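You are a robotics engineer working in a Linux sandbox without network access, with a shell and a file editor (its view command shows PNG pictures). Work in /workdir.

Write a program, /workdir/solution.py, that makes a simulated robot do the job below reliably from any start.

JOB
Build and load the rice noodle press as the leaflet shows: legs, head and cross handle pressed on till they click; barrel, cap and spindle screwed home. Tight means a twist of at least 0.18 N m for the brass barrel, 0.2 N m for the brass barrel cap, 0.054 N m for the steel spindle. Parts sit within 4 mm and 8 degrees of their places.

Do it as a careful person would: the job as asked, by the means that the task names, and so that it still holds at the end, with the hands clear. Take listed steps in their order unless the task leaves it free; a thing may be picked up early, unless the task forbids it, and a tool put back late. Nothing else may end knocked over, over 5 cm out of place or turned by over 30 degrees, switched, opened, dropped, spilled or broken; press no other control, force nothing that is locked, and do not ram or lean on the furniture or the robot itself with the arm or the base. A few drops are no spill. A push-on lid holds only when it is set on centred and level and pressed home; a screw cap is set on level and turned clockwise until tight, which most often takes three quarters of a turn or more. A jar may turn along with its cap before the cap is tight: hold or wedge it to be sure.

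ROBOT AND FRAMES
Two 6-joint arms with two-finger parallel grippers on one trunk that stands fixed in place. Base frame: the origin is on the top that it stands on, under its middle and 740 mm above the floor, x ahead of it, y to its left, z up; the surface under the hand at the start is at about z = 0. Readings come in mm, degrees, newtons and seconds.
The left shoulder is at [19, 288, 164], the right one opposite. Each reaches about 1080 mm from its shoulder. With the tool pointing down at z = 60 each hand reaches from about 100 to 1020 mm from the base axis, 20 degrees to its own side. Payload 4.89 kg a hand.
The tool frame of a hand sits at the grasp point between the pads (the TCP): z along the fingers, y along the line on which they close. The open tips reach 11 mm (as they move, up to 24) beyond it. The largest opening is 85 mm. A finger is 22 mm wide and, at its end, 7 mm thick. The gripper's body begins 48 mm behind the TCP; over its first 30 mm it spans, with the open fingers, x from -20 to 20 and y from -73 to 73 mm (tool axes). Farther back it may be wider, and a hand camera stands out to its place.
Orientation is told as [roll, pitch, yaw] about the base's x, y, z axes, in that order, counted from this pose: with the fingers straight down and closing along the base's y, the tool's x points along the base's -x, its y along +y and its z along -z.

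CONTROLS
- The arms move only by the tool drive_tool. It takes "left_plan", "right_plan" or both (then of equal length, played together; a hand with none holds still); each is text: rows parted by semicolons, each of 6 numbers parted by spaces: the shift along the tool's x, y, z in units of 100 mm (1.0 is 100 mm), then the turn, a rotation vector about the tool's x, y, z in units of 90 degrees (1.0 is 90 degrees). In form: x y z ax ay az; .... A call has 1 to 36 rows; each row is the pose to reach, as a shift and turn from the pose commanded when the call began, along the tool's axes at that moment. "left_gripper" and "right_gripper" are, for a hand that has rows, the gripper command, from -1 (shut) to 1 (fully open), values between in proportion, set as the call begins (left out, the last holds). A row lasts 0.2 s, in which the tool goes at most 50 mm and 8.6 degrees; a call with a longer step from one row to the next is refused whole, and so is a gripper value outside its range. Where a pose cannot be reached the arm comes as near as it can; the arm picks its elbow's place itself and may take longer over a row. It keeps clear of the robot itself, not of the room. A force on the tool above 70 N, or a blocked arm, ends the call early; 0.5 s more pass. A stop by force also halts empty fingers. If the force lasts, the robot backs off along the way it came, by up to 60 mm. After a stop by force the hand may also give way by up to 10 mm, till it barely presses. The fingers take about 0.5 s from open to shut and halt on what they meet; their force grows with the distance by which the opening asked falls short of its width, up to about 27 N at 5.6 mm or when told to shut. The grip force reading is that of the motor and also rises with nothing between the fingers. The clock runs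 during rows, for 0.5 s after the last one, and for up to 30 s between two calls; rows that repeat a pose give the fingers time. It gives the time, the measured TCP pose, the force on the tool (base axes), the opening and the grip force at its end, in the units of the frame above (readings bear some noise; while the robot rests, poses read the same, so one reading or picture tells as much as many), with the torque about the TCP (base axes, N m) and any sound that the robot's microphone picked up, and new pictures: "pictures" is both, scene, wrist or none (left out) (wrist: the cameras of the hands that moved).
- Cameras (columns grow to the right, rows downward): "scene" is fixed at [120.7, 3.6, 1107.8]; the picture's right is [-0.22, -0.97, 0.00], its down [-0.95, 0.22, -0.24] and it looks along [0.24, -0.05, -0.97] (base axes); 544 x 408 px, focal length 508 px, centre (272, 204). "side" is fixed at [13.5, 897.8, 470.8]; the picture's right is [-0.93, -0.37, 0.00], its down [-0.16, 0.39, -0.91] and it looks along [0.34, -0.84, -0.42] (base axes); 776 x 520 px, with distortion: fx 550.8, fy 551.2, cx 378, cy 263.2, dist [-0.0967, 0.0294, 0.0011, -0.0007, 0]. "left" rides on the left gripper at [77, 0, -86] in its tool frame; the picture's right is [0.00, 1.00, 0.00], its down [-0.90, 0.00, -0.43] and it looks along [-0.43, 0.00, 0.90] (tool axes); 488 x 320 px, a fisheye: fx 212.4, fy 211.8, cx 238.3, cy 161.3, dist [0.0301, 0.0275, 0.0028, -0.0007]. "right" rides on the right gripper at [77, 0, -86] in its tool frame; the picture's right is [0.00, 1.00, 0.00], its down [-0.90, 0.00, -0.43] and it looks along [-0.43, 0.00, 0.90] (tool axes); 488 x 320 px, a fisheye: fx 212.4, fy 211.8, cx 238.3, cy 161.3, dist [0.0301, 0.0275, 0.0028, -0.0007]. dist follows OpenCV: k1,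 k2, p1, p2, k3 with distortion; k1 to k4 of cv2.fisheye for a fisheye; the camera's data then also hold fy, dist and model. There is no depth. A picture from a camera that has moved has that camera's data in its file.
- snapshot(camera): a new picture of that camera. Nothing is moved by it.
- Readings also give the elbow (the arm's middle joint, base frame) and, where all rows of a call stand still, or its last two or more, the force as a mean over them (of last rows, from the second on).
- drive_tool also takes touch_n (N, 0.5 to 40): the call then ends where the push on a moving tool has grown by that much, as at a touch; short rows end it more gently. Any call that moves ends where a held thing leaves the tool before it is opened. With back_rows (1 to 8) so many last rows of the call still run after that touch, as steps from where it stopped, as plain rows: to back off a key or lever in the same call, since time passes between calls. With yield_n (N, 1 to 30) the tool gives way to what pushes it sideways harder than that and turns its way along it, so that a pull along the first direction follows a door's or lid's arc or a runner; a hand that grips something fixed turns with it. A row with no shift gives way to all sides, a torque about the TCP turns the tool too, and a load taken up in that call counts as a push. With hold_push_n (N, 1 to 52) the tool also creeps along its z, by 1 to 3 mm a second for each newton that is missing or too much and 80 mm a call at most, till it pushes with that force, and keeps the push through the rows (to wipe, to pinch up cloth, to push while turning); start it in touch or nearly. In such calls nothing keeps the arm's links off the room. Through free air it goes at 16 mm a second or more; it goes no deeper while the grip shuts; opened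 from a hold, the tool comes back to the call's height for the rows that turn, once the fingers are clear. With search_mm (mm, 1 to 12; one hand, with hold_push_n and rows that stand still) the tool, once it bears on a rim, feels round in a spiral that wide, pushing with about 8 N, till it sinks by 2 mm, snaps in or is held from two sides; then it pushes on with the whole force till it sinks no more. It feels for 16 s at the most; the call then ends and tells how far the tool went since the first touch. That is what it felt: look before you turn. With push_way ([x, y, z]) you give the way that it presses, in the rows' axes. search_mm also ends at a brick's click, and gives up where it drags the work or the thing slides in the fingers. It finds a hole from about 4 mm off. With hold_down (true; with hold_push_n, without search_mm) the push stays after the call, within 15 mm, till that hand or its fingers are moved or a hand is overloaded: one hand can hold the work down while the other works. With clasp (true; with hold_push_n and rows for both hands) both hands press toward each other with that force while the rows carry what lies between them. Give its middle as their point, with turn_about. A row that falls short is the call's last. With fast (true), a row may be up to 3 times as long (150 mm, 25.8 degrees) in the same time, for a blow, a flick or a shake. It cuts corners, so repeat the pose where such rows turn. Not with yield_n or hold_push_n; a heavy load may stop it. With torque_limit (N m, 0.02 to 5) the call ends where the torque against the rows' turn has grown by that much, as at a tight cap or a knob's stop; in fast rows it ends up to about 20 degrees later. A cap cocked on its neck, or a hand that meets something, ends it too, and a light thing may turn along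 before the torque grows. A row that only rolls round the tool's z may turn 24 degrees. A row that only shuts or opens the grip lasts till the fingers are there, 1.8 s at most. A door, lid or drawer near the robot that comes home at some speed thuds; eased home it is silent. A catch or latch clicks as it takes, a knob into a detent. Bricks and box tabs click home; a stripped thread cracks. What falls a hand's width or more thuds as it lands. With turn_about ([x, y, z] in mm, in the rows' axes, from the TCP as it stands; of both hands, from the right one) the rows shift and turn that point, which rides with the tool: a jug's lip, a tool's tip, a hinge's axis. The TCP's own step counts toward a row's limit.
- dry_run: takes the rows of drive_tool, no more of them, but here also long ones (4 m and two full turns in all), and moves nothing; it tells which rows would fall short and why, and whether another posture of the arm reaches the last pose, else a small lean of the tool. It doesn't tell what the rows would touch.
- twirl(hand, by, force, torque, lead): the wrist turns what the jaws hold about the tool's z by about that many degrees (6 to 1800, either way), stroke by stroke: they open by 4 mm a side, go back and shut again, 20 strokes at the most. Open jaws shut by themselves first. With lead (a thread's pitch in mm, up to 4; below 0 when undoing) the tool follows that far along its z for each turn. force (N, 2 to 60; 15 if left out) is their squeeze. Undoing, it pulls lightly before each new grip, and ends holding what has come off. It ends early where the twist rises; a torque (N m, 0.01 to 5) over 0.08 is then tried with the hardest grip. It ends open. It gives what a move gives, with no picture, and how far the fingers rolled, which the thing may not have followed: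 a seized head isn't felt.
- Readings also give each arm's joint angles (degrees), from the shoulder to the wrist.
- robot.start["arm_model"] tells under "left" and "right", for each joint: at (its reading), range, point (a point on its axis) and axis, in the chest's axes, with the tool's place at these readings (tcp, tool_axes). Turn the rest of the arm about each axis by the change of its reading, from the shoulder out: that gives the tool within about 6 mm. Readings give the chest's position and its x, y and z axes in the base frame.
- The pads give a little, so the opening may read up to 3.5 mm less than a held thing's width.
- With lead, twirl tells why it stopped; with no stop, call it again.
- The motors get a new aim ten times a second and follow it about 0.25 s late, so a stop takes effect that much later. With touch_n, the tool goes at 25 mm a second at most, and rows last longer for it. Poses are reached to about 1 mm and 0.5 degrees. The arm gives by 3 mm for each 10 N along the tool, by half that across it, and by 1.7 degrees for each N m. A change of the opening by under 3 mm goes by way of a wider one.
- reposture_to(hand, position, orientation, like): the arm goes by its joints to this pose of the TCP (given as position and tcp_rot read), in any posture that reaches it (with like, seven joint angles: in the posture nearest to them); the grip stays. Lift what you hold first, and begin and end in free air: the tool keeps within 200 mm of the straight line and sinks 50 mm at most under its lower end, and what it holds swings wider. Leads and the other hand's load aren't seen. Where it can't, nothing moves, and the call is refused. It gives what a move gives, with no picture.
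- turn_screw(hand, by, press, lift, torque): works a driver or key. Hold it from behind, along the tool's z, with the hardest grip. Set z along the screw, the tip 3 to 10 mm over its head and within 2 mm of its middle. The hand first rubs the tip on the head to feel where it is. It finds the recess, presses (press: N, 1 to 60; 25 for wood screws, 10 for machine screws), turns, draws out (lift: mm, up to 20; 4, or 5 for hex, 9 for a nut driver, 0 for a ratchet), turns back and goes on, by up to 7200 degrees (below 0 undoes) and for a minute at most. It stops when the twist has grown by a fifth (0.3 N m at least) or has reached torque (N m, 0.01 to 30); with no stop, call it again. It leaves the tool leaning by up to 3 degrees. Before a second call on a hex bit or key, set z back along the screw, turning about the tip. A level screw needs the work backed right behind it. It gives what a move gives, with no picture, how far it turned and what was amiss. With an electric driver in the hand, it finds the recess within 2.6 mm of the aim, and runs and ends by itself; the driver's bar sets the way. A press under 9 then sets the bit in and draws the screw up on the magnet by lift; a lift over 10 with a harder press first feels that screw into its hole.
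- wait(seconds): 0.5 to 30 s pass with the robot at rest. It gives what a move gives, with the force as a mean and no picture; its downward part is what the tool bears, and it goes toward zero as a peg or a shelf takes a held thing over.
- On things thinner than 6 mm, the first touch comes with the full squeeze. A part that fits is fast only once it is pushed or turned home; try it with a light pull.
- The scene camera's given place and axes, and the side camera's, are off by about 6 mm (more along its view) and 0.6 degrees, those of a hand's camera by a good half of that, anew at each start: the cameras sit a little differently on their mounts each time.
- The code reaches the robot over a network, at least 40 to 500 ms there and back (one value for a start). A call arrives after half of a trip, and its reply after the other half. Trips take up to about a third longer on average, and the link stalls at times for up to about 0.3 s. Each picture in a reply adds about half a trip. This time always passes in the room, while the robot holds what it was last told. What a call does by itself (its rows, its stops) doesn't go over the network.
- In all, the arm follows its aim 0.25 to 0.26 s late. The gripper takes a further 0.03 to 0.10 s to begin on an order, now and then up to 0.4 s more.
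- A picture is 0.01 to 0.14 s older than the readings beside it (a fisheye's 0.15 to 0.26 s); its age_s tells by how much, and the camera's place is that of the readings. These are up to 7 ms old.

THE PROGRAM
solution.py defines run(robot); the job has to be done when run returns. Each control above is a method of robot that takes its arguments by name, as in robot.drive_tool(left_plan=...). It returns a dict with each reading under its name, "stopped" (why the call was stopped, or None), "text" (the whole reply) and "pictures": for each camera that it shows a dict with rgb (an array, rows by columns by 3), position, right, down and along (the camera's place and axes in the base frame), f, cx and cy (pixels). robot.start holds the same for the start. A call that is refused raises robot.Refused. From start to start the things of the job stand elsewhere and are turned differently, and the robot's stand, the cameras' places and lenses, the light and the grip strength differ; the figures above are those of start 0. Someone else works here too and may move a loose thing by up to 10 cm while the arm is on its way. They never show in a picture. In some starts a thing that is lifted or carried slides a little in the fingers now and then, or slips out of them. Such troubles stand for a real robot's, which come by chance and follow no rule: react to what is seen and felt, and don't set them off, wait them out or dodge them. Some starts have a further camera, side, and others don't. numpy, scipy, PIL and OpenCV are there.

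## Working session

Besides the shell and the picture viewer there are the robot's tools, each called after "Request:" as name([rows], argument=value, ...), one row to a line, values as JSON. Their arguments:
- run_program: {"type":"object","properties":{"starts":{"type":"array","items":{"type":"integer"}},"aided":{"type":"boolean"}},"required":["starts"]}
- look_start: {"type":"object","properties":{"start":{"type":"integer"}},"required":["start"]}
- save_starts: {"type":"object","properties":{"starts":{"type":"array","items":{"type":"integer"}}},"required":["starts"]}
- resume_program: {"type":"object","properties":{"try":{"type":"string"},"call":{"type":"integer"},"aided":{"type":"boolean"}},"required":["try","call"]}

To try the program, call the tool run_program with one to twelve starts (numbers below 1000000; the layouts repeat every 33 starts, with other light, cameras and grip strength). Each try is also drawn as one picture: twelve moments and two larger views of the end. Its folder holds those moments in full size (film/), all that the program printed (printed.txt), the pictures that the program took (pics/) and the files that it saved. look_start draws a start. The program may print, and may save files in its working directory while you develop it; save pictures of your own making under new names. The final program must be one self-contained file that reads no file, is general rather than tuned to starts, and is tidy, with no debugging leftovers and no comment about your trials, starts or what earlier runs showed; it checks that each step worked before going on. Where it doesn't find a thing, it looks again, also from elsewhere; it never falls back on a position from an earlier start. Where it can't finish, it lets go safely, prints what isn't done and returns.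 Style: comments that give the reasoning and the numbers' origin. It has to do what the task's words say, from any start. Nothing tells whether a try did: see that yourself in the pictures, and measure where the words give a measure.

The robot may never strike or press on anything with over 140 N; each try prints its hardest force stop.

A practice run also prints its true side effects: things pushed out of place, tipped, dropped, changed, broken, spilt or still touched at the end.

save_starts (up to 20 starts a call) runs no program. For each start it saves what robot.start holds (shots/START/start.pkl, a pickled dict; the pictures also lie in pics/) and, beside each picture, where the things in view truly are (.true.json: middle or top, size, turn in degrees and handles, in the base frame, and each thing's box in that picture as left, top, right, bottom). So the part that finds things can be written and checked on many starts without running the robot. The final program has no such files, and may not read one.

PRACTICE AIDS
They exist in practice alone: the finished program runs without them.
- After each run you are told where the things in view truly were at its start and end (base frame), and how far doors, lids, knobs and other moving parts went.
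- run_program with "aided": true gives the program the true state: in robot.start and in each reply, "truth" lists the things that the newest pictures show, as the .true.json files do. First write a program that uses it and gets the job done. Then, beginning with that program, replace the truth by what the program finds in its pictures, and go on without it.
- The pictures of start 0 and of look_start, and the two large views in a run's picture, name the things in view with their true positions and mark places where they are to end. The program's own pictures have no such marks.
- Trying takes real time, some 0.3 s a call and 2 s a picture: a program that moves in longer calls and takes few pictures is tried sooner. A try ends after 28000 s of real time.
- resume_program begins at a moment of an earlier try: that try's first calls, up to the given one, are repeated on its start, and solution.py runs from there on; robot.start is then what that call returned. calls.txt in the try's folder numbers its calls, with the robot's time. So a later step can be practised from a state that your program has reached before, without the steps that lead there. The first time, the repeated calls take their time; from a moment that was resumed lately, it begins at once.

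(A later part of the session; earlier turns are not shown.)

```bash
cd /workdir && cat src/s4_motion.py
```

```text
# ---------------------------------------------------------------------------------- the room

# The camera mast between the arms, as capsules: foot, plate, pole.
MAST = [((0, 0, 0), (0, 0, 40), 52), ((-85, 0, 100), (52, 0, 100), 32),
        ((0, 0, 105), (-180, 0, 850), 20)]
BACK_WALL, SHELF_FRONT, SHELF_UNDER = 730.0, 400.0, 650.0
LEAFLET_TOP = 265.0
SAFE_HEIGHT = 95.0  # over the tallest loose part: the legs in their holders reach 86


class Room:
    """What the arms have to keep clear of. Until they are seen, walls and leaflet count as near."""

    def __init__(self):
        self.right_edge, self.left_edge = -520.0, 620.0
        self.things = {}

    def fixed_distance(self, points):
        x, y, z = np.moveaxis(points, -1, 0)
        # A wall stands just behind the table's right edge; on the left lies another's work.
        distance = np.minimum(y - self.right_edge + 10, BACK_WALL - x)
        distance = np.minimum(distance, np.maximum(self.left_edge + 70 - y,
                                                   z - np.where(x > 440, LEAFLET_TOP, 130)))
        distance = np.minimum(distance, np.maximum(SHELF_FRONT - x, SHELF_UNDER - z))
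        for start, end, radius in MAST:
            mast = capsule_distance(points, np.array(start, float), np.array(end, float), radius)
            distance = np.minimum(distance, mast - 8)
        leaflet = self.things.get("leaflet")
        pose, half_width = (leaflet.pose, 210) if leaflet else (shift(460, 0, 0), 400)
        x, y, z = np.moveaxis(apply(inverse(pose), points), -1, 0)
        slope = np.radians(LEAFLET_SLOPE)
        easel = np.maximum(np.maximum(z * np.cos(slope) - x * np.sin(slope), z - LEAFLET_TOP),
                           np.abs(y) - half_width)
        return np.minimum(distance, easel + 8)

    def thing_distance(self, points, radii, skip=()):
        """How far each row of spheres stays from the table and the things on it."""
        distance = points[..., 2] - radii
        for name, thing in self.things.items():
            near = np.linalg.norm(points - thing.centre, axis=-1) < thing.radius + radii + 40
            if name not in skip and name != "leaflet" and near.any():
                sizes = np.broadcast_to(radii, near.shape)[near]
                distance[near] = np.minimum(distance[near],
                                            thing.distance(points[near], sizes + 30) - sizes)
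        return distance.min(1)


# ---------------------------------------------------------------------------------- moving

ROW_MM, ROW_DEGREES, ROWS = 45.0, 8.0, 36  # just under what one row and one call may hold
CAMERA_PLACE = np.array([77.0, 0.0, -86.0])  # in the tool frame
SIGHT = np.array([-0.36, 0.0, 0.933])  # a line of sight well clear of the fingers
# The controller halts the hand some way off the robot; by dry_run, these margins to the foot,
# column, shoulder, upper arm and forearm, and to the other arm, keep out of that zone.
OWN_MARGINS, OTHER_MARGIN = {0: 28, 1: 37, 2: 27, 3: 35, 5: 15}, 37
PARK = solve_arm("right", tool_pose([290, -400, 540]))  # high, and short of the shelf


class Arm:
    """One arm: its readings, its commanded pose and moves that keep clear of the room."""

    def __init__(self, robot, side, room, readings):
        self.robot, self.side, self.room, self.readings = robot, side, room, readings
        self.other = None
        self.camera = Camera()
        self.aim = self.pose
        self.load = None  # the name of the part in the fingers
        self.hold = np.eye(4)  # that part's pose in the tool frame
        self.random = np.random.default_rng(0)

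    def read(self, name):
        return self.readings[f"{self.side}_{name}"]

    @property
    def pose(self):
        return tool_pose(self.read("position"), *self.read("tcp_rot"))

    @property
    def joints(self):
        return np.delete(self.read("joint angles"), 2)  # the third reading is no joint

    @property
    def opening(self):
        return float(np.clip(self.read("grip_width"), 0, FULL_OPEN))

    @property
    def parked(self):
        return np.abs(self.joints - PARK)[:5].max() < 3

    @property
    def downward(self):
        return [round(float(v), 4) for v in -self.aim[2, :3]]

    def twist(self, worth):
        """The torque that holds back a clockwise turn. One reading is off by 0.03 N m, so one that
        is worth knowing is taken three times."""
        twists = [self.read("torque")[2]]
        while len(twists) < 3 and np.mean(twists) > max(worth, 0.06):
            twists.append(self.call("wait", seconds=0.5)[f"{self.side}_torque"][2])
        return np.mean(twists)

    def call(self, control, **arguments):
        """Calls a control and keeps its readings. Joints snap as they take and pop as they give,
        so the sounds tell how many of them hold: "clicked"."""
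        reply = getattr(self.robot, control)(**arguments)
        self.readings.update(reply)
        heard = " ".join(line for line in reply["text"].splitlines() if line.startswith("heard"))
        for sound in re.findall("snap|pop", heard):
            self.readings["clicked"] = max(0, self.readings["clicked"] + (1 if sound == "snap" else -1))
        if self.load:
            self.room.things[self.load].pose = self.pose @ self.hold
        return reply

    def look(self):
        picture = self.call("snapshot", camera=self.side)["pictures"][self.side]
        spheres = []
        for arm in (self, self.other):
            hand = hand_spheres(arm.opening) + (0, 0, 0, 1.5)
            hand = hand[hand[:, 0] < 50] if arm is self else hand
            centres, radii = link_spheres(chain(arm.side, arm.joints)[1][:6 if arm is self else 9])
            spheres += [np.c_[apply(arm.pose, hand[:, :3]), hand[:, 3]], np.c_[centres[0], radii]]
        return View(picture, self.camera, np.vstack(spheres))

    def clearance(self, joints, opening=None, skip=(), planning=False):
        """For each row of joints: the slack left over the margins to robot and room, the
        distance to the things, and the height. Plans count on the other arm being parked."""
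        tool, links = chain(self.side, joints)
        hand = hand_spheres(self.opening if opening is None else opening)
        if self.load and not planning:
            load = Thing(self.room.things[self.load].kind, self.hold).surface(14.0)
            hand = np.vstack([hand, np.c_[load, np.ones(len(load))]])
        centres, radii = link_spheres(links[2:])
        carried = np.einsum("nij,kj->nki", tool[:, :3, :3], hand[:, :3]) + tool[:, None, :3, 3]
        centres, radii = np.concatenate([centres, carried], 1), np.r_[radii, hand[:, 3]]
        slack = (self.room.fixed_distance(centres) - radii).min(1) - 12
        for link, margin in OWN_MARGINS.items():
            start, end, radius = links[link]
            count = len(hand) + 5 * (link < 5)  # with the last wrist housing, which ends the links
            apart = capsule_distance(centres[:, -count:], start[:, None], end[:, None], radius)
            slack = np.minimum(slack, (apart - radii[-count:]).min(1) - margin)
        tool, others = chain(self.other.side, PARK if planning else self.other.joints)
        others = [(a[0], b[0], r) for a, b, r in others]
        others.append((apply(tool[0], (0, 0, -80)), apply(tool[0], (0, 0, -30)), 95))
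        for start, end, radius in others:
            apart = capsule_distance(centres, start, end, radius) - radii
            slack = np.minimum(slack, apart.min(1) - OTHER_MARGIN)
        # The larger a sphere, the rougher it stands for the real shape.
        things = self.room.thing_distance(centres, 1.15 * radii - 0.5, (self.load, *skip))
        return slack, things, (centres[..., 2] - radii).min(1)

    def route(self, goal, opening):
        """Joint angles along a free way to the goal: the shortest through a net of random poses,
        whose links are checked only as they are needed."""
        start = self.joints
        slack, things, height = self.clearance(np.array([start, goal]), opening)
        least = (min(0, slack.min()) - 1, min(25, 0.8 * things.min() - 1),
                 min(SAFE_HEIGHT, height.min() - 2))

        def between(a, b, step):
            return np.linspace(a, b, int(np.abs(b - a).max() / step) + 2)

        def clear(rows):
            return np.all([v >= b for v, b in zip(self.clearance(rows, opening), least)], 0)

        def free(a, b):
            return all(clear(between(a, b, step)).all() for step in (12, 2))

        if free(start, goal):
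            return between(start, goal, 0.5)
        ends = chain(self.side, np.array([start, goal]))[0]
        vias = [solve_arm(self.side, shift(0, 0, up) @ end @ shift(0, 0, -back))
                for end in ends for up, back in ((40, 0), (100, 0), (0, 50), (50, 50), (-150, 0))]
        for k in range(300):
            place = blend(*ends, self.random.uniform())[:3, 3] + 50 * Z
            place = place if k % 2 else (300, place[1], 260)  # the middle of the free room
            vias.append(solve_arm(self.side, tool_pose(place + self.random.normal(0, 70, 3),
                                                       *self.random.normal(0, 14, 2))))
            if vias[-1] is not None:
                vias[-1][5] = start[5] + (goal[5] - start[5]) * self.random.uniform()
        vias = np.array([start] + [via for via in vias if via is not None])
        nodes = np.vstack([start, goal, vias[1:][clear(vias)[1:]][:90]])
        # Long links are seldom free, so they count for more; each corner costs a little too.
        lengths = np.linalg.norm((nodes[:, None] - nodes) * (1, 1, 1, 0.6, 0.6, 0.3), axis=-1)
        lengths, checked = lengths + lengths ** 2 / 200 + 6, set()
        for _ in range(500):
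            before = csgraph.dijkstra(lengths, indices=1, return_predecessors=True)[1]
            if before[0] < 0:
                break
            way = [0]
            while way[-1] != 1:
                way.append(before[way[-1]])
            for a, b in zip(way, way[1:]):
                if (a, b) not in checked and not free(nodes[a], nodes[b]):
                    lengths[a, b] = lengths[b, a] = np.inf
                    break
                checked.add((a, b))
            else:
                return np.vstack([between(nodes[a], nodes[b], 0.5) for a, b in zip(way, way[1:])])
        raise Trouble(f"the {self.side} arm finds no free way")

    def drive(self, poses, opening=None, **options):
        """One call of drive_tool through the poses; keeps track of the commanded pose."""
        steps = [inverse(self.aim) @ pose for pose in poses]
        rows = [np.r_[step[:3, 3] / 100, turn_of(step) / 90] for step in steps]
        options[f"{self.side}_plan"] = "; ".join(" ".join(f"{v:.5f}" for v in r) for r in rows)
        if opening is not None:
            options[f"{self.side}_gripper"] = float(np.clip(opening / FULL_OPEN * 2 - 1, -1, 1))
        reply = self.call("drive_tool", **options)
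        astray = gap(self.pose, poses[-1]) > 7 + 0.3 * np.linalg.norm(self.read("contact_force")) \
            or turn_between(self.pose, poses[-1]) > 3 \
            or "out of reach" in reply["text"]
        reply["arrived"] = not (reply["stopped"] or astray)
        self.aim = poses[-1] if reply["arrived"] and "hold_push_n" not in options else self.pose
        if "left the tool" in reply["text"] and self.load:
            raise Slipped(f"the {self.load} has slipped out of the fingers")
        return reply

    def play(self, path, speed=1.0, rest=1, opening=None, **options):
        """Drives along a finely sampled path of poses, easing in and out."""
        steps = [max(gap(a, b) / ROW_MM, turn_between(a, b) / ROW_DEGREES)
                 for a, b in zip(path, path[1:])]
        done = np.r_[0, np.cumsum(steps)] + 1e-9 * np.arange(len(path))
        count = 1
        while True:
            k = np.arange(count)
            sizes = speed * np.minimum(1, np.minimum((k + 1) / 3, (count - k) / 4))
            if sizes.sum() >= done[-1]:
                break
            count += 1
        marks = np.interp(np.cumsum(sizes) / sizes.sum() * done[-1], done, np.arange(len(path)))
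        lows = np.minimum(marks.astype(int), len(path) - 2)
        poses = [blend(path[low], path[low + 1], mark - low) for low, mark in zip(lows, marks)]
        poses += poses[-1:] * rest
        while True:
            count = 1  # a call's rows are rotation vectors, so it turns by less than half a turn
            while count < min(ROWS, len(poses)) and turn_between(self.aim, poses[count]) < 170:
                count += 1
            reply = self.drive(poses[:count], opening, **options)
            poses, opening = poses[count:], None
            if not poses or not reply["arrived"]:
                return reply

    def line(self, goal, speed=1.0, **options):
        return self.play([self.aim, goal], speed, **options)

    def roll(self, angle, sink=0.0):
        """Turns the tool about its own z while it goes along it; such rows may turn 24 degrees."""
        calls = int(abs(angle) / 178) + 1
        for _ in range(calls):
            shares = np.linspace(0, 1 / calls, int(abs(angle) / calls / 22) + 2)[1:]
            reply = self.drive([self.aim @ shift(share * sink * Z) @ turn(share * angle * Z)
                                for share in shares])
        return reply

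    def go_to(self, joints, opening=None):
        """Goes to these joint angles through free air."""
        for _ in range(3):
            way = self.route(joints, self.opening if opening is None else max(opening, self.opening))
            path = [self.aim, *chain(self.side, way)[0][min(2, len(way) - 1):]]
            if self.play(path, rest=2, opening=opening)["arrived"]:
                return
        raise Trouble(f"the {self.side} arm is stopped on its way")

    def travel(self, goal, opening=None):
        """Goes to a pose through free air, once the other arm is parked."""
        joints = solve_arm(self.side, goal)
        if joints is None:
            raise Trouble(f"a pose is out of the {self.side} arm's reach")
        self.other.park()
        self.go_to(joints, opening)

    def park(self):
        if not self.parked:
            self.go_to(PARK)

    def settle(self, goal, within=0.6):
        """The joints stick by a few mm after a move; small nudges take that out. The height
        matters half as much as the rest."""
        for _ in range(3):
            miss = inverse(self.pose) @ goal
            off = np.linalg.norm((goal - self.pose)[:3, 3] * (1, 1, 0.5))
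            if off < within and np.linalg.norm(turn_of(miss)) < 0.6:
                break
            nudge = blend(np.eye(4), miss, 0.7)
            if np.linalg.norm(turn_of(miss)) < 0.45:
                nudge[:3, :3] = np.eye(3)
            self.line(self.aim @ nudge, 0.1, rest=0)

    def set_opening(self, opening):
        return self.drive([self.aim], opening)

    def back_off(self, distance=70.0):
        """Draws the hand back along its fingers, as far as that is free."""
        for share in (1, 0.7, 0.4):
            goal = self.aim @ shift(0, 0, -share * distance)
            joints = solve_arm(self.side, goal)
            if joints is not None and self.clearance(joints)[0][0] > -3:
                return self.line(goal, 0.4, rest=2)
        return self.line(shift(0, 0, 0.6 * distance) @ self.aim, 0.4, rest=2)

    def viewpoint(self, target, seen_from=(), distance=205.0):
        """The cost and the tool pose of a look at the target, from a direction well apart from
        those in seen_from."""
        choices = []
        for yaw, pitch in itertools.product(range(0, 360, 20), (0, 15, 30, 45, -15, -30)):
            pose = tool_pose(np.zeros(3), 0, pitch, yaw)
            sight = pose[:3, :3] @ SIGHT
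            pose[:3, 3] = target - distance * sight - pose[:3, :3] @ CAMERA_PLACE
            pose[:3, 3] -= sight * max(0, (SAFE_HEIGHT + 30 - pose[2, 3]) / -sight[2])
            joints = solve_arm(self.side, pose)
            if joints is not None:
                apart = min((angle_between(sight, old) for old in seen_from), default=45)
                cost = np.abs(joints - self.joints).max() + 8 * max(0, 36 - apart) + abs(pitch)
                choices.append((cost + 4 * max(0, angle_between(sight, -Z) - 35), pose, joints))
        choices.sort(key=lambda choice: choice[0])
        for cost, pose, joints in choices:
            slack, things, _ = self.clearance(joints, FULL_OPEN, planning=True)
            sight = np.linspace(apply(pose, CAMERA_PLACE), target, 20)[:-3]
            links = chain(self.side, joints)[1][:4] + chain(self.other.side, PARK)[1]
            hidden = any(capsule_distance(sight, a[0], b[0], r).min() < 10 for a, b, r in links)
            if slack[0] > 0 and things[0] > 25 and not hidden \
                    and self.room.fixed_distance(sight).min() > 0 \
                    and self.room.thing_distance(sight[None], np.zeros(1))[0] > 0:
                return cost + 60 * (not self.other.parked), pose
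        return np.inf, None
```

```bash
cd /workdir && cat src/s5_planning.py
```

```text
# ---------------------------------------------------------------------------------- planning

# width: between the pads. holds: heights on the part for the grip's middle, each with how far the
# tips reach past it. seat: the foot's height in the finished press; rim: where it first could
# touch its mate. symmetry: the turns that leave it in its place (15 stands for any).
Part = namedtuple("Part", "width holds seat rim mate symmetry")
PARTS = {
    "leg": Part(17.0, ((50, 14), (42, 6)), 11.0, 21.0, "base", 15),
    "dish": Part(0.0, ((14, 5), (15.5, 4)), 10.0, 13.0, "base", 15),
    "head": Part(60.4, ((17, 6),), 73.0, 80.0, "base", 120),
    "disc": Part(50.0, ((4, 2.7),), 80.0, 96.0, "head", 15),
    "barrel": Part(50.3, ((54, 10), (42, 8)), 86.0, 96.0, "head", 15),
    "dough": Part(36.4, ((26, 5), (21, 4)), 86.0, 154.0, "barrel", 15),
    "piston": Part(40.4, ((20, 6), (17, 4)), 120.0, 154.0, "barrel", 15),
    "cap": Part(59.8, ((8, 5), (9.5, 3.5), (11.3, 2.5)), 145.5, 154.0, "barrel", 15),
    "spindle": Part(22.8, ((47, 6), (47, 3.5)), 147.0, 167.5, "cap", 15),
    "handle": Part(22.0, ((9, 6),), 201.0, 211.0, "spindle", 60),
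}
# pitch in mm; turns from where it begins to where it is home; tight: the job's figure in N m;
# squeeze: by how many mm the fingers are told to shut past the part. At 4.8 N for each mm they
# slip at about twice the job's figure, which spares the thread.
Thread = namedtuple("Thread", "pitch turns tight squeeze")
THREADS = {"barrel": Thread(2.0, 3, 0.18, 4.5), "cap": Thread(2.0, 3, 0.2, 8.0),
           "spindle": Thread(5.0, 4, 0.054, 3.7)}
REVERSIBLE = ("leg", "disc", "dough", "piston")  # alike at both ends
CLICKERS = ("leg", "head", "handle")
SUNK = ("disc", "dough", "piston")  # their seats lie deeper in the press than the fingers can go
DISH_WALL = 34.0  # its slope from the upright; it is too wide for the hand and is pinched there
GAPE, HOVER, SHOVE, FIRST_STROKE = 16.0, 70.0, 45.0, 72.0

Grasp = namedtuple("Grasp", "hold azimuth tilt flip")
Plan = namedtuple("Plan", "arm grasp place cost")


def grasp_pose(kind, grasp):
    """The tool's pose in the part's frame: closing square to the axis, tilted about that line."""
    height, bite = grasp.hold
    frame = turn(grasp.azimuth * Z) @ shift(0, 0, height)
    if kind == "dish":
        frame = frame @ shift(0, 33.5 + height * np.tan(np.radians(DISH_WALL)), 0) @ turn(-DISH_WALL * X)
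    return frame @ turn(grasp.tilt * Y) @ DOWN @ turn(grasp.flip * Z) \
        @ shift(0, 0, bite - tip_reach(PARTS[kind].width))


def let_go_height(kind, tool):
    """How high the part's foot is when it is let go in the press; tool is in the part's frame."""
    part = PARTS[kind]
    if kind in SUNK:
        hand = hand_spheres(part.width)
        return part.rim + 1 - (apply(tool, hand[:, :3])[:, 2] - hand[:, 3]).min()
    return part.seat + (THREADS[kind].pitch * THREADS[kind].turns if kind in THREADS else 0)


def ways_cost(arm, ways, opening, skip=(), margin=2.0):
    """A cost for each list of tool poses: infinite if one is out of reach or touches something,
    and growing as the hand comes near things, the room or the joints' ends."""
    costs, solved = np.full(len(ways), np.inf), {}
    for k, way in enumerate(ways):
        rows = list(itertools.takewhile(lambda row: row is not None,
                                        (solve_arm(arm.side, pose) for pose in way)))
        if len(rows) == len(way) and np.abs(np.diff(rows, axis=0)).max(initial=0) < 60:
            solved[k] = rows
    if solved:
        rows = np.array(list(solved.values()))
        slack, things, _ = (value.reshape(rows.shape[:2]).min(1) for value in arm.clearance(
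            rows.reshape(-1, 6), opening, skip, planning=True))
        ends = np.minimum(rows - JOINT_LOW, JOINT_HIGH - rows).min((1, 2))
        cost = 4 * np.maximum(0, margin + 5 - things) + np.maximum(0, 12 - slack) \
            + 2 * np.maximum(0, 8 - ends) + 0.02 * np.abs(rows[:, 0, 5])
        costs[list(solved)] = np.where((slack > 1) & (things > margin), cost, np.inf)
    return costs


def pick_costs(arm, name, tools):
    """Coming down open round the part, shutting, and lifting it."""
    width = PARTS[arm.room.things[name].kind].width
    costs = ways_cost(arm, [[tool @ shift(0, 0, -back) for back in (0, 15, 35, HOVER)]
                            for tool in tools], width + GAPE)
    if name == "head":  # the fingers must not meet a spoke as they shut
        costs[np.isinf(ways_cost(arm, [[tool] for tool in tools], width + 6))] = np.inf
    free = np.flatnonzero(np.isfinite(costs))
    lifts = [[shift(0, 0, up) @ tools[k] for up in (0, 40, 90)] for k in free]
    costs[free] = np.maximum(costs[free], ways_cost(arm, lifts, width, (name,), 1.5))
    return costs


def place_costs(arm, name, places, tool, in_press):
    """Coming down on the places with the part, opening and backing off."""
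    kind, ways = arm.room.things[name].kind, []
    for place in places:
        down = shift(0, 0, let_go_height(kind, tool) - PARTS[kind].seat if in_press else 0) @ place
        above = 50 + (PARTS[kind].rim - down[2, 3] if in_press else 0)
        ways.append([shift(0, 0, max(above, 45)) @ down @ tool, down @ tool])
        if in_press and kind == "spindle":  # only its thread holds it up, so it is started at once
            ways[-1] += [down @ turn(-share * FIRST_STROKE * Z) @ tool for share in (0.5, 1)]
        ways[-1].append(ways[-1][-1] @ shift(0, 0, -45))
    return ways_cost(arm, ways, PARTS[kind].width + 10, (name,), -1 if kind in SUNK else 0.5)


def plan_move(arms, name, places, in_press, shunned=()):
    """The cheapest arm and grasp that take the part from where it is to one of the places."""
    thing = arms[0].room.things[name]
    kind, part, best, known = thing.kind, PARTS[thing.kind], Plan(None, None, None, np.inf), {}
    options = []
    for arm, hold, tilt, flip in itertools.product(
            arms, part.holds, range(-135, 136, 15), (0, 180) if kind == "dish" else (0,)):
        reach = np.linalg.norm(thing.centre - SHOULDER * MIRROR[arm.side])
        cost = abs(tilt) + 8 * part.holds.index(hold) + max(0, reach - 450) / 15
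        options.append((cost + 40 * shunned.count((arm.side, tilt)), arm, hold, tilt, flip))
    for cost, arm, hold, tilt, flip in sorted(options, key=lambda option: option[0]):
        if cost >= best.cost:
            break
        grasps = [Grasp(hold, azimuth, tilt, flip)
                  for azimuth in range(0, 360, 180 if kind == "handle" else 15)]
        if in_press and (abs(tilt) > 90 or kind in SUNK and part.rim + (4 if kind == "disc" else -4)
                         < let_go_height(kind, grasp_pose(kind, grasps[0]))):
            continue
        tools = [thing.pose @ grasp_pose(kind, grasp) for grasp in grasps]
        picks = cost + pick_costs(arm, name, tools)
        picks += [0.2 * angle_between(tool[:3, 2], -Z) for tool in tools]
        for k in np.argsort(picks):
            if picks[k] >= best.cost:
                break
            tool = grasp_pose(kind, grasps[k])
            keys = [(arm.side, hold, *np.rint(4 * (place @ tool)[:3].ravel())) for place in places]
            new = [j for j, key in enumerate(keys) if key not in known]
            known.update(zip([keys[j] for j in new],
                             place_costs(arm, name, [places[j] for j in new], tool, in_press)))
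            totals = [picks[k] + known[key] + 0.02 * turn_between(tools[k], place @ tool)
                      for key, place in zip(keys, places)]
            if min(totals) < best.cost:
                best = Plan(arm, grasps[k], places[np.argmin(totals)], min(totals))
    return best


def free_spots(room, name):
    """Level places on the table or a board with room for the part and the hand, handiest first."""
    thing = room.things[name]
    spots = np.array(list(itertools.product(range(240, 500, 20), range(-400, 401, 20), (0.0, 12.0))))
    ring = np.vstack([0 * Z, heading(np.arange(0, 360, 30))])
    size = np.hypot(*thing.high[:2]) * 0.8 if tilt_of(thing.pose) < 45 else thing.radius
    under = (spots[:, None] + (size + 8) * ring).reshape(-1, 1, 3)
    level = np.abs(room.thing_distance(under + 6 * Z, np.zeros(1), (name,)) - 6) < 1
    around = spots[:, None] + np.vstack([(size + 32) * ring, size / 2 * ring])
    roomy = (room.thing_distance(around + 22 * Z, np.zeros(1), (name,)) > 9) \
        & (room.fixed_distance(around + 22 * Z).min(1) > 30)
    spots = spots[level.reshape(len(spots), -1).all(1) & roomy]
    handy = np.array([360, np.clip(thing.centre[1], -220, 220), 0])
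    return spots[np.argsort(np.linalg.norm(spots - handy, axis=1))]


def handier_places(room, name):
    """Lists of poses for a part on free spots, the best first: upright; leaning, so that one that
    lay on its top falls over as it is let go; and as it is now."""
    thing = room.things[name]
    postures = [[np.eye(4)], [thing.pose]]
    if tilt_of(thing.pose) > 120:
        postures.insert(1, [turn(55 * Y) @ turn(spin * Z) for spin in range(0, 360, 30)])
    spots = free_spots(room, name)[:12:4]
    for poses, spot in itertools.product(postures, spots):
        parts = [Thing(thing.kind, pose) for pose in poses]
        rests = [shift(-part.centre * (X + Y) - lowest(part) * Z) @ part.pose for part in parts]
        yield [shift(spot) @ turn(yaw * Z) @ rest for rest in rests
               for yaw in range(0, 360, 15 if len(poses) == 1 else 30)]


def pointing_poses(point, opening, lean):
    """Tool poses that have the finger tips at a point and lean by so much, any way."""
    return [shift(point) @ turn(lean * heading(way)) @ turn(yaw * Z) @ DOWN
            @ shift(0, 0, -tip_reach(opening))
            for way in range(0, 360, 30 if lean else 360) for yaw in range(0, 360, 30)]


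def plan_shove(arms, name):
    """An arm and the tool's poses before and after its shut fingers have pushed a part to where
    there is more room round it."""
    room = arms[0].room
    thing, aims = room.things[name], []
    rims, floor = thing.surface(4.0), lowest(thing)
    handy = np.array([360, np.clip(thing.centre[1], -220, 220), 0])
    for way in heading(np.arange(0, 360, 20)):
        track = rims + np.arange(15, SHOVE + 1, 15)[:, None, None] * way + 4 * Z
        if room.thing_distance(track, np.zeros(1), (name,)).min() > 1 \
                and room.fixed_distance(track[-1]).min() > 10:
            around = thing.centre * (X + Y) + SHOVE * way + (floor + 6) * Z \
                + np.outer((0.7, 1, 1.3), (thing.radius + 10) * heading(np.arange(0, 360, 30))).reshape(-1, 3)
            roomy = (room.thing_distance(around[:, None], np.zeros(1), (name,)) > 5).mean()
            aims.append((np.linalg.norm(thing.centre + SHOVE * way - handy) - 500 * roomy, way))
    for _, way in sorted(aims, key=lambda aim: aim[0]):
        behind = thing.centre * (X + Y) + way * (((rims - thing.centre) @ way).min() - 15)
        for lean, up, arm in itertools.product((0, 20, 40), (4, 9, 14), arms):
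            starts = pointing_poses(behind + (floor + up) * Z, 0, lean)
            ends = [shift((SHOVE + 8) * way) @ start for start in starts]
            costs = ways_cost(arm, [[start, start @ shift(0, 0, -HOVER)] for start in starts], 0) \
                + ways_cost(arm, [[start, end, end @ shift(0, 0, -50)]
                                  for start, end in zip(starts, ends)], 0, (name,), 1.5)
            if np.isfinite(costs).any() and floor + up < rims[:, 2].max() - 1:
                return arm, starts[costs.argmin()], ends[costs.argmin()]
    raise Trouble(f"the {name} can't be got at where it is")
```

```bash
cd /workdir && sed -n 1,330p src/s6_job.py
```

```text
# ---------------------------------------------------------------------------------- the bench

# Tool place, pitch and yaw for the right hand's first look round; the left hand's are mirrored.
# The last two turn the camera about, which shows up the error of its mount.
SURVEY = [((440, -325, 260), 5, 0), ((370, -320, 220), 30, 0), ((350, -220, 220), 30, 0),
          ((420, -200, 250), 0, 0), ((350, -110, 220), 30, 0), ((400, -60, 250), 0, 0),
          ((330, -60, 160), -10, -70), ((330, -60, 160), 10, 130)]
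LEGS = ("leg 1", "leg 2", "leg 3")
# The boards have holders for these parts; they are looked for there first.
POSTS = [(name, "left board", holder @ shift(0, 0, POST_LEVELS["leg"])) for name, holder in zip(LEGS, HOLDERS)] \
    + [(name, "right board", post @ shift(0, 0, POST_LEVELS[name]))
       for name, post in (("disc", DISC_POST), ("handle", HANDLE_POST))]
LEAFLET_ORDER = (*LEGS, "dish", "head", "disc", "barrel", "dough", "piston", "cap", "spindle", "handle")


def kind_of(name):
    return "leg" if name in LEGS else name


class Bench:
    """Keeps track of where things are, by looking with the hands' cameras."""

    def __init__(self, robot):
        self.room, self.readings = Room(), dict(robot.start, clicked=0)
        self.things = self.room.things
        self.arms = [Arm(robot, side, self.room, self.readings) for side in SIDES]
        self.arms[0].other, self.arms[1].other = self.arms[::-1]
        self.built = {}  # the parts in the press, with their poses on the base
        self.doubted, self.fallen = set(), set()
        self.overview = []

    def others(self, name):
        return [thing for other, thing in self.things.items() if other not in self.doubted | {name}]

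    def sweep(self, offset=0 * Z):
        views = []
        for arm in self.arms[::-1]:
            for place, pitch, yaw in SURVEY:
                mirror = MIRROR[arm.side]
                pose = tool_pose((place + offset) * mirror, 0, pitch, yaw * mirror[1])
                joints = solve_arm(arm.side, pose)
                if joints is None:
                    continue
                slack, things, _ = arm.clearance(joints, FULL_OPEN, planning=True)
                if slack[0] > 0 and things[0] > 25:
                    arm.travel(pose, None if arm.load else FULL_OPEN)
                    views.append(arm.look())
        return views

    def votes(self, views, centre=400 * X, reach=900.0):
        """Votes over the table round a centre, and at which of their places a thing can be."""
        low = np.maximum(centre - reach, (30, self.room.right_edge, 0))
        high = np.minimum(centre + reach, (BACK_WALL, self.room.left_edge + 80, 0))
        votes = Votes(views, (*low[:2], 3), (*high[:2], 88), 4)
        x, y, _ = np.moveaxis(votes.points[0], -1, 0)
        return votes, (self.room.fixed_distance(votes.points[1]) > 12) & (y < self.room.left_edge + 10) \
            & (np.hypot(x - SHOULDER[0], abs(y) + SHOULDER[1]) > 80)

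    def survey(self):
        views = self.overview = self.sweep()
        for arm in self.arms:
            learn_table_colour([view for view in views if view.camera is arm.camera])
        self.room.right_edge, self.room.left_edge = table_edges(views)
        leaflet = find("leaflet", Votes(views, (400, -480, 10), (760, 480, 270), 12), [])
        if leaflet:
            self.things["leaflet"] = leaflet
        # The base and the boards are plain enough to be found with the cameras as given. Fitted in
        # all views at once, they show the error of the mounts; then they are found anew.
        for least in (0.1, FAIR_SCORE):
            votes, allowed = self.votes(views)
            y = votes.points[0, ..., 1]
            found = {name: find(name, votes, self.others(name), allowed & side, least=least)
                     for name, side in (("base", True), ("left board", y > 0), ("right board", y < 0))}
            adjust([thing for thing in found.values() if thing], views,
                   cameras=[arm.camera for arm in self.arms], blurs=(4, 2, 1, 0.6))
        for name, thing in found.items():
            self.take_note(name, thing)
        for name, board, post in POSTS:
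            if board in self.things:
                thing = Thing(kind_of(name), self.things[board].pose @ post)
                thing.views, near = list(views), nearest_views(thing, views, 4)
                adjust([thing], near, self.others(name))
                if rate(thing, near, self.others(name)) > FAIR_SCORE:
                    self.take_note(name, thing)
        # Large and distinct parts first, so that their votes don't mislead the search for the rest.
        for name in ("head", "dish", "barrel", "cap", "disc", "handle", "piston", "dough", "spindle", *LEGS):
            if name not in self.things:
                self.take_note(name, find(kind_of(name), votes, self.others(name), allowed))

    def take_note(self, name, thing):
        """Keeps a thing's new pose, or with None comes to doubt the old. Returns which it was."""
        if thing is None:
            self.doubted.add(name)
            return False
        self.doubted.discard(name)
        old = self.things.get(name)
        if name == "base" and old:  # keep the sockets' numbers
            change = yaw_of(inverse(old.pose) @ thing.pose)
            thing.pose = thing.pose @ turn((wrap(change, 120) - change) * Z)
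            for part, place in self.built.items():
                self.things[part].pose = thing.pose @ place
        elif thing.kind in ROLLERS and thing.kind != "spindle" and tilt_of(thing.pose) > 45:
            # The ends look alike, but only the barrel's top takes the cap. What has toppled points
            # away from where it stood, or from the board over whose edge it went.
            stood = old or self.things.get("left board" if thing.centre[1] > 0 else "right board", thing)
            top = old.pose[:3, 2] if old and tilt_of(old.pose) > 45 else thing.centre - stood.centre
            if thing.pose[:3, 2] @ (top * (X + Y)) < 0:
                thing.pose = end_over_end(thing)
        self.things[name] = thing
        return True

    def look_at(self, target, views=(), distance=205.0):
        """A new view of the target from another direction than these views have, in a list."""
        seen_from = [unit(target - view.eye) for view in views]
        arms = [arm for arm in self.arms if arm.load] or self.arms
        choices = [(*arm.viewpoint(target, seen_from, distance), arm) for arm in arms]
        _, pose, arm = min(choices, key=lambda choice: choice[0])
        if pose is None:
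            return []
        arm.travel(pose, None if arm.load else FULL_OPEN)
        return [arm.look()]

    def search_round(self, name, centre, reach, rounds):
        """Looks for a thing round a point, from two new sides in each round."""
        views = []
        for k in range(rounds):
            for _ in range(2):
                views += self.look_at(centre * (X + Y) + 20 * Z, views, 175 + reach / 2 + 40 * k)
            votes, allowed = self.votes(views, centre, reach + 60 * k)
            if views and self.take_note(name, find(kind_of(name), votes, self.others(name), allowed,
                                                   name in self.fallen)):
                return True
        return False

    def search(self, name):
        """Looks for a thing round its last place; then all over the bench, and from near at
        whatever has its colour there."""
        kind, old, tried = kind_of(name), self.things.get(name), []
        if old and self.search_round(name, old.centre, 130 + old.radius, 2):
            return
        for offset in (0 * Z, np.array([40, -50, 30]), np.array([-20, 50, -20])):
            votes, allowed = self.votes(self.sweep(offset) if old or offset.any() else self.overview)
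            if self.take_note(name, find(kind, votes, self.others(name), allowed, name in self.fallen)):
                return
            seeds = votes.seeds(kind, resting_poses(kind, name in self.fallen), allowed, self.others(name))
            new = (seed for seed in seeds if all(gap(seed.pose, pose) > 70 for pose in tried))
            for seed in itertools.islice(new, 3):
                tried.append(seed.pose)
                if self.search_round(name, seed.centre, 40 + seed.radius, 1):
                    return
        raise Lost(f"the {name} is nowhere to be seen")

    def clear_doubts(self):
        for name in sorted(self.doubted, key=lambda name: (name not in FIXTURES, name)):
            self.search(name)

    def inspect(self, name):
        """Two near views from different sides tell how a leaning or lying part really lies."""
        thing, views = self.things[name], []
        for _ in range(2):
            views += self.look_at(thing.centre, views)
        if views:
            votes, allowed = self.votes(views, thing.centre, thing.radius + 30)
            fits = [fit_from(thing, views, self.others(name)),
                    find(thing.kind, votes, self.others(name), allowed, name in self.fallen)]
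            fits = [fit for fit in fits if fit is not None and fit.score > FAIR_SCORE]
            self.take_note(name, max(fits, key=lambda fit: fit.weight, default=None))
            self.things[name].inspected = True

    def as_seen(self, name, view):
        """The thing as this view alone places it, within a few mm of where it was; or None if
        too little of it would show."""
        thing, others = self.things[name], self.others(name)
        scans = scans_of(thing, [view], others, 2)
        if not scans or scans[0].count < 25 or scans[0].share < (0.25 if thing.kind in FIXTURES else 0.45):
            return None
        trial = Thing(thing.kind, thing.pose)
        slide(trial, [view], others, grid(6, 6, 0, 2))
        adjust([trial], [view], others, blurs=(1.5, 0.7))
        rate(trial, [view], others)
        return trial

    def confirm(self, name, view):
        """Refines a thing's pose with a new view, or comes to doubt it. While it hasn't moved, the
        older views still hold."""
        thing, others, trial = self.things[name], self.others(name), self.as_seen(name, view)
        if trial is None:
            return
        still = Thing(thing.kind, thing.pose)
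        still.play, still.views, still.inspected = thing.play, [view, *thing.views], thing.inspected
        adjust([still], [view] + nearest_views(still, thing.views, 2), others, blurs=(1.0, 0.6))
        trial.play, trial.views = thing.play, [view]
        best = still if rate(still, [view], others) > 0.75 * trial.score else trial
        self.take_note(name, best if best.score > POOR_SCORE else None)

    def check_neighbours(self, name, view):
        """Anything near enough to have been moved into the hand's way has to be where it was."""
        thing = self.things[name]
        for other, neighbour in list(self.things.items()):
            apart = np.linalg.norm(neighbour.centre - thing.centre) - neighbour.radius - thing.radius
            if other not in (name, "leaflet", *self.built) and apart < 130:
                trial = self.as_seen(other, view)
                if trial is not None and trial.score < POOR_SCORE / 2:
                    self.doubted.add(other)

    def fit_load(self, arm, view):
        """Measures how the part sits in the fingers, and returns whether the view shows that. The
        pads centre it between them; along them it is off a little, unless it has slid or swung."""
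        thing, others = self.things[arm.load], self.others(arm.load)
        closing, axis = arm.pose[:3, 1], thing.pose[:3, 2]
        pivot = apply(arm.pose, (0, 0, tip_reach(arm.opening) - 6))
        axes = np.array([unit(np.cross(closing, axis)), closing, axis])
        moves = np.block([[axes, np.zeros((3, 3))],
                          [np.radians(np.cross(axes, thing.centre - pivot)), axes]]).T
        steps = np.array(list(itertools.product(range(-6, 7, 2), [0], range(-8, 7, 2), [0],
                                                range(-9, 10, 3), [0]))) @ moves.T
        spin = 1.0 * (thing.kind in ("head", "handle", "dish"))
        nod = 3 if thing.kind == "dish" else 0.4  # only pinched at its wall

        def fitted(trial, spreads):
            trial.play = moves * spreads
            adjust([trial], [view], others)
            rate(trial, [view], others)
            return trial

        best = firm = fitted(Thing(thing.kind, thing.pose), (1, 0.3, 0.5, nod, 1.5, 2 * spin))
        for sinks, swings in (((0,), (0,)), ((0, 12, 24, 36), range(-45, 46, 15))):
            trials = [Thing(thing.kind, moved(thing.pose, pivot, np.r_[-sink * axis, swing * closing]))
                      for sink in sinks if sink < 0.6 * thing.high[2] for swing in swings]
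            for trial in sorted(trials, key=lambda trial: -slide(trial, [view], others, steps))[:3]:
                fitted(trial, (4, 0.3, 5, nod, 8, 3 * spin))
                if trial.score > max(FAIR_SCORE, 1.25 * firm.score + 0.1) and trial.weight > best.weight:
                    best = trial
            if best.score > POOR_SCORE:
                break
        thing.pose, thing.score = best.pose, best.score
        arm.hold = inverse(arm.pose) @ best.pose
        return best.score > POOR_SCORE


# ---------------------------------------------------------------------------------- the job

STROKE = 174.0


class Job(Bench):
    goes = 0  # how many goes at the present part have failed

    def seats(self, name):
        """The poses on the base that the part may take."""
        part = PARTS[kind_of(name)]
        # The leaflet shows the handle square to the line from the middle to one leg.
        frame = SOCKETS[LEGS.index(name)] if name in LEGS else turn(90 * Z * (name == "handle"))
        return [frame @ shift(0, 0, part.seat) @ turn(yaw * Z) for yaw in range(0, 360, part.symmetry)]

    def plan(self, name, shunned):
        """A move into the press; failing that, to a free spot where the part is handier.
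        Returns the plan, or None, and whether it leads into the press."""
        thing = self.things[name]
        ends = [thing.pose]
        if thing.kind in REVERSIBLE:
            ends = [end for end in (thing.pose, end_over_end(thing)) if end[2, 2] > -0.5]
        for in_press in (True, False):
            for thing.pose in ends:
                seats = [self.things["base"].pose @ seat for seat in self.seats(name)]
                for places in [seats] if in_press else handier_places(self.room, name):
                    plan = plan_move(self.arms, name, places, in_press, shunned)
                    if plan.arm:
                        return plan, in_press
        return None, False

    def shove(self, name):
        """Pushes a part that can't be grasped where it is into the open."""
        arm, start, end = plan_shove(self.arms, name)
        arm.travel(start @ shift(0, 0, -HOVER), 0)
        if arm.line(start, 0.15, touch_n=5)["arrived"]:
            arm.line(end, 0.07, touch_n=8)
        arm.back_off(50)
        self.doubted.add(name)

    def take(self, name):
        """Picks the part up and returns the plan that it is held for."""
        shunned, kind = [], kind_of(name)
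        width = PARTS[kind].width
        for _ in range(10):
            self.clear_doubts()
            if self.things[name].play is LOOSE and not self.things[name].inspected:
                self.inspect(name)
                continue
            plan, in_press = self.plan(name, shunned)
            if plan is None:
                self.shove(name)
                continue
            arm, grasp = plan.arm, grasp_pose(kind, plan.grasp)
            planned = self.things[name].pose @ grasp
            try:
                arm.travel(planned @ shift(0, 0, -HOVER), width + GAPE)
            except Trouble:
                shunned.append((arm.side, plan.grasp.tilt))
                continue
            view = arm.look()
            self.confirm(name, view)
            self.check_neighbours(name, view)
            tool = self.things[name].pose @ grasp
            if self.doubted or gap(tool, planned) > 8 or np.isinf(pick_costs(arm, name, [tool])[0]):
                continue
            if self.grip(arm, tool, width):
                arm.load, arm.hold = name, inverse(grasp)
                self.things[name].views = []
                self.lift(arm)
                return plan, in_press
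            arm.set_opening(width + GAPE)
            arm.back_off()
            shunned.append((arm.side, plan.grasp.tilt))
            self.doubted.add(name)
        raise Trouble(f"the {name} could not be picked up")

    def grip(self, arm, tool, width):
        """Comes down round a part, feeling for anything in the way, and shuts the fingers."""
        arm.line(tool @ shift(0, 0, -HOVER + 15), 0.5, rest=0)
        if not arm.line(tool, 0.15, touch_n=6)["arrived"]:
            return False
        arm.settle(tool)
        arm.set_opening(0)
        return self.holds(arm, width)

    def lift(self, arm):
        """A part that lies against an arm's foot would catch on it, so it is drawn 20 mm clear."""
```

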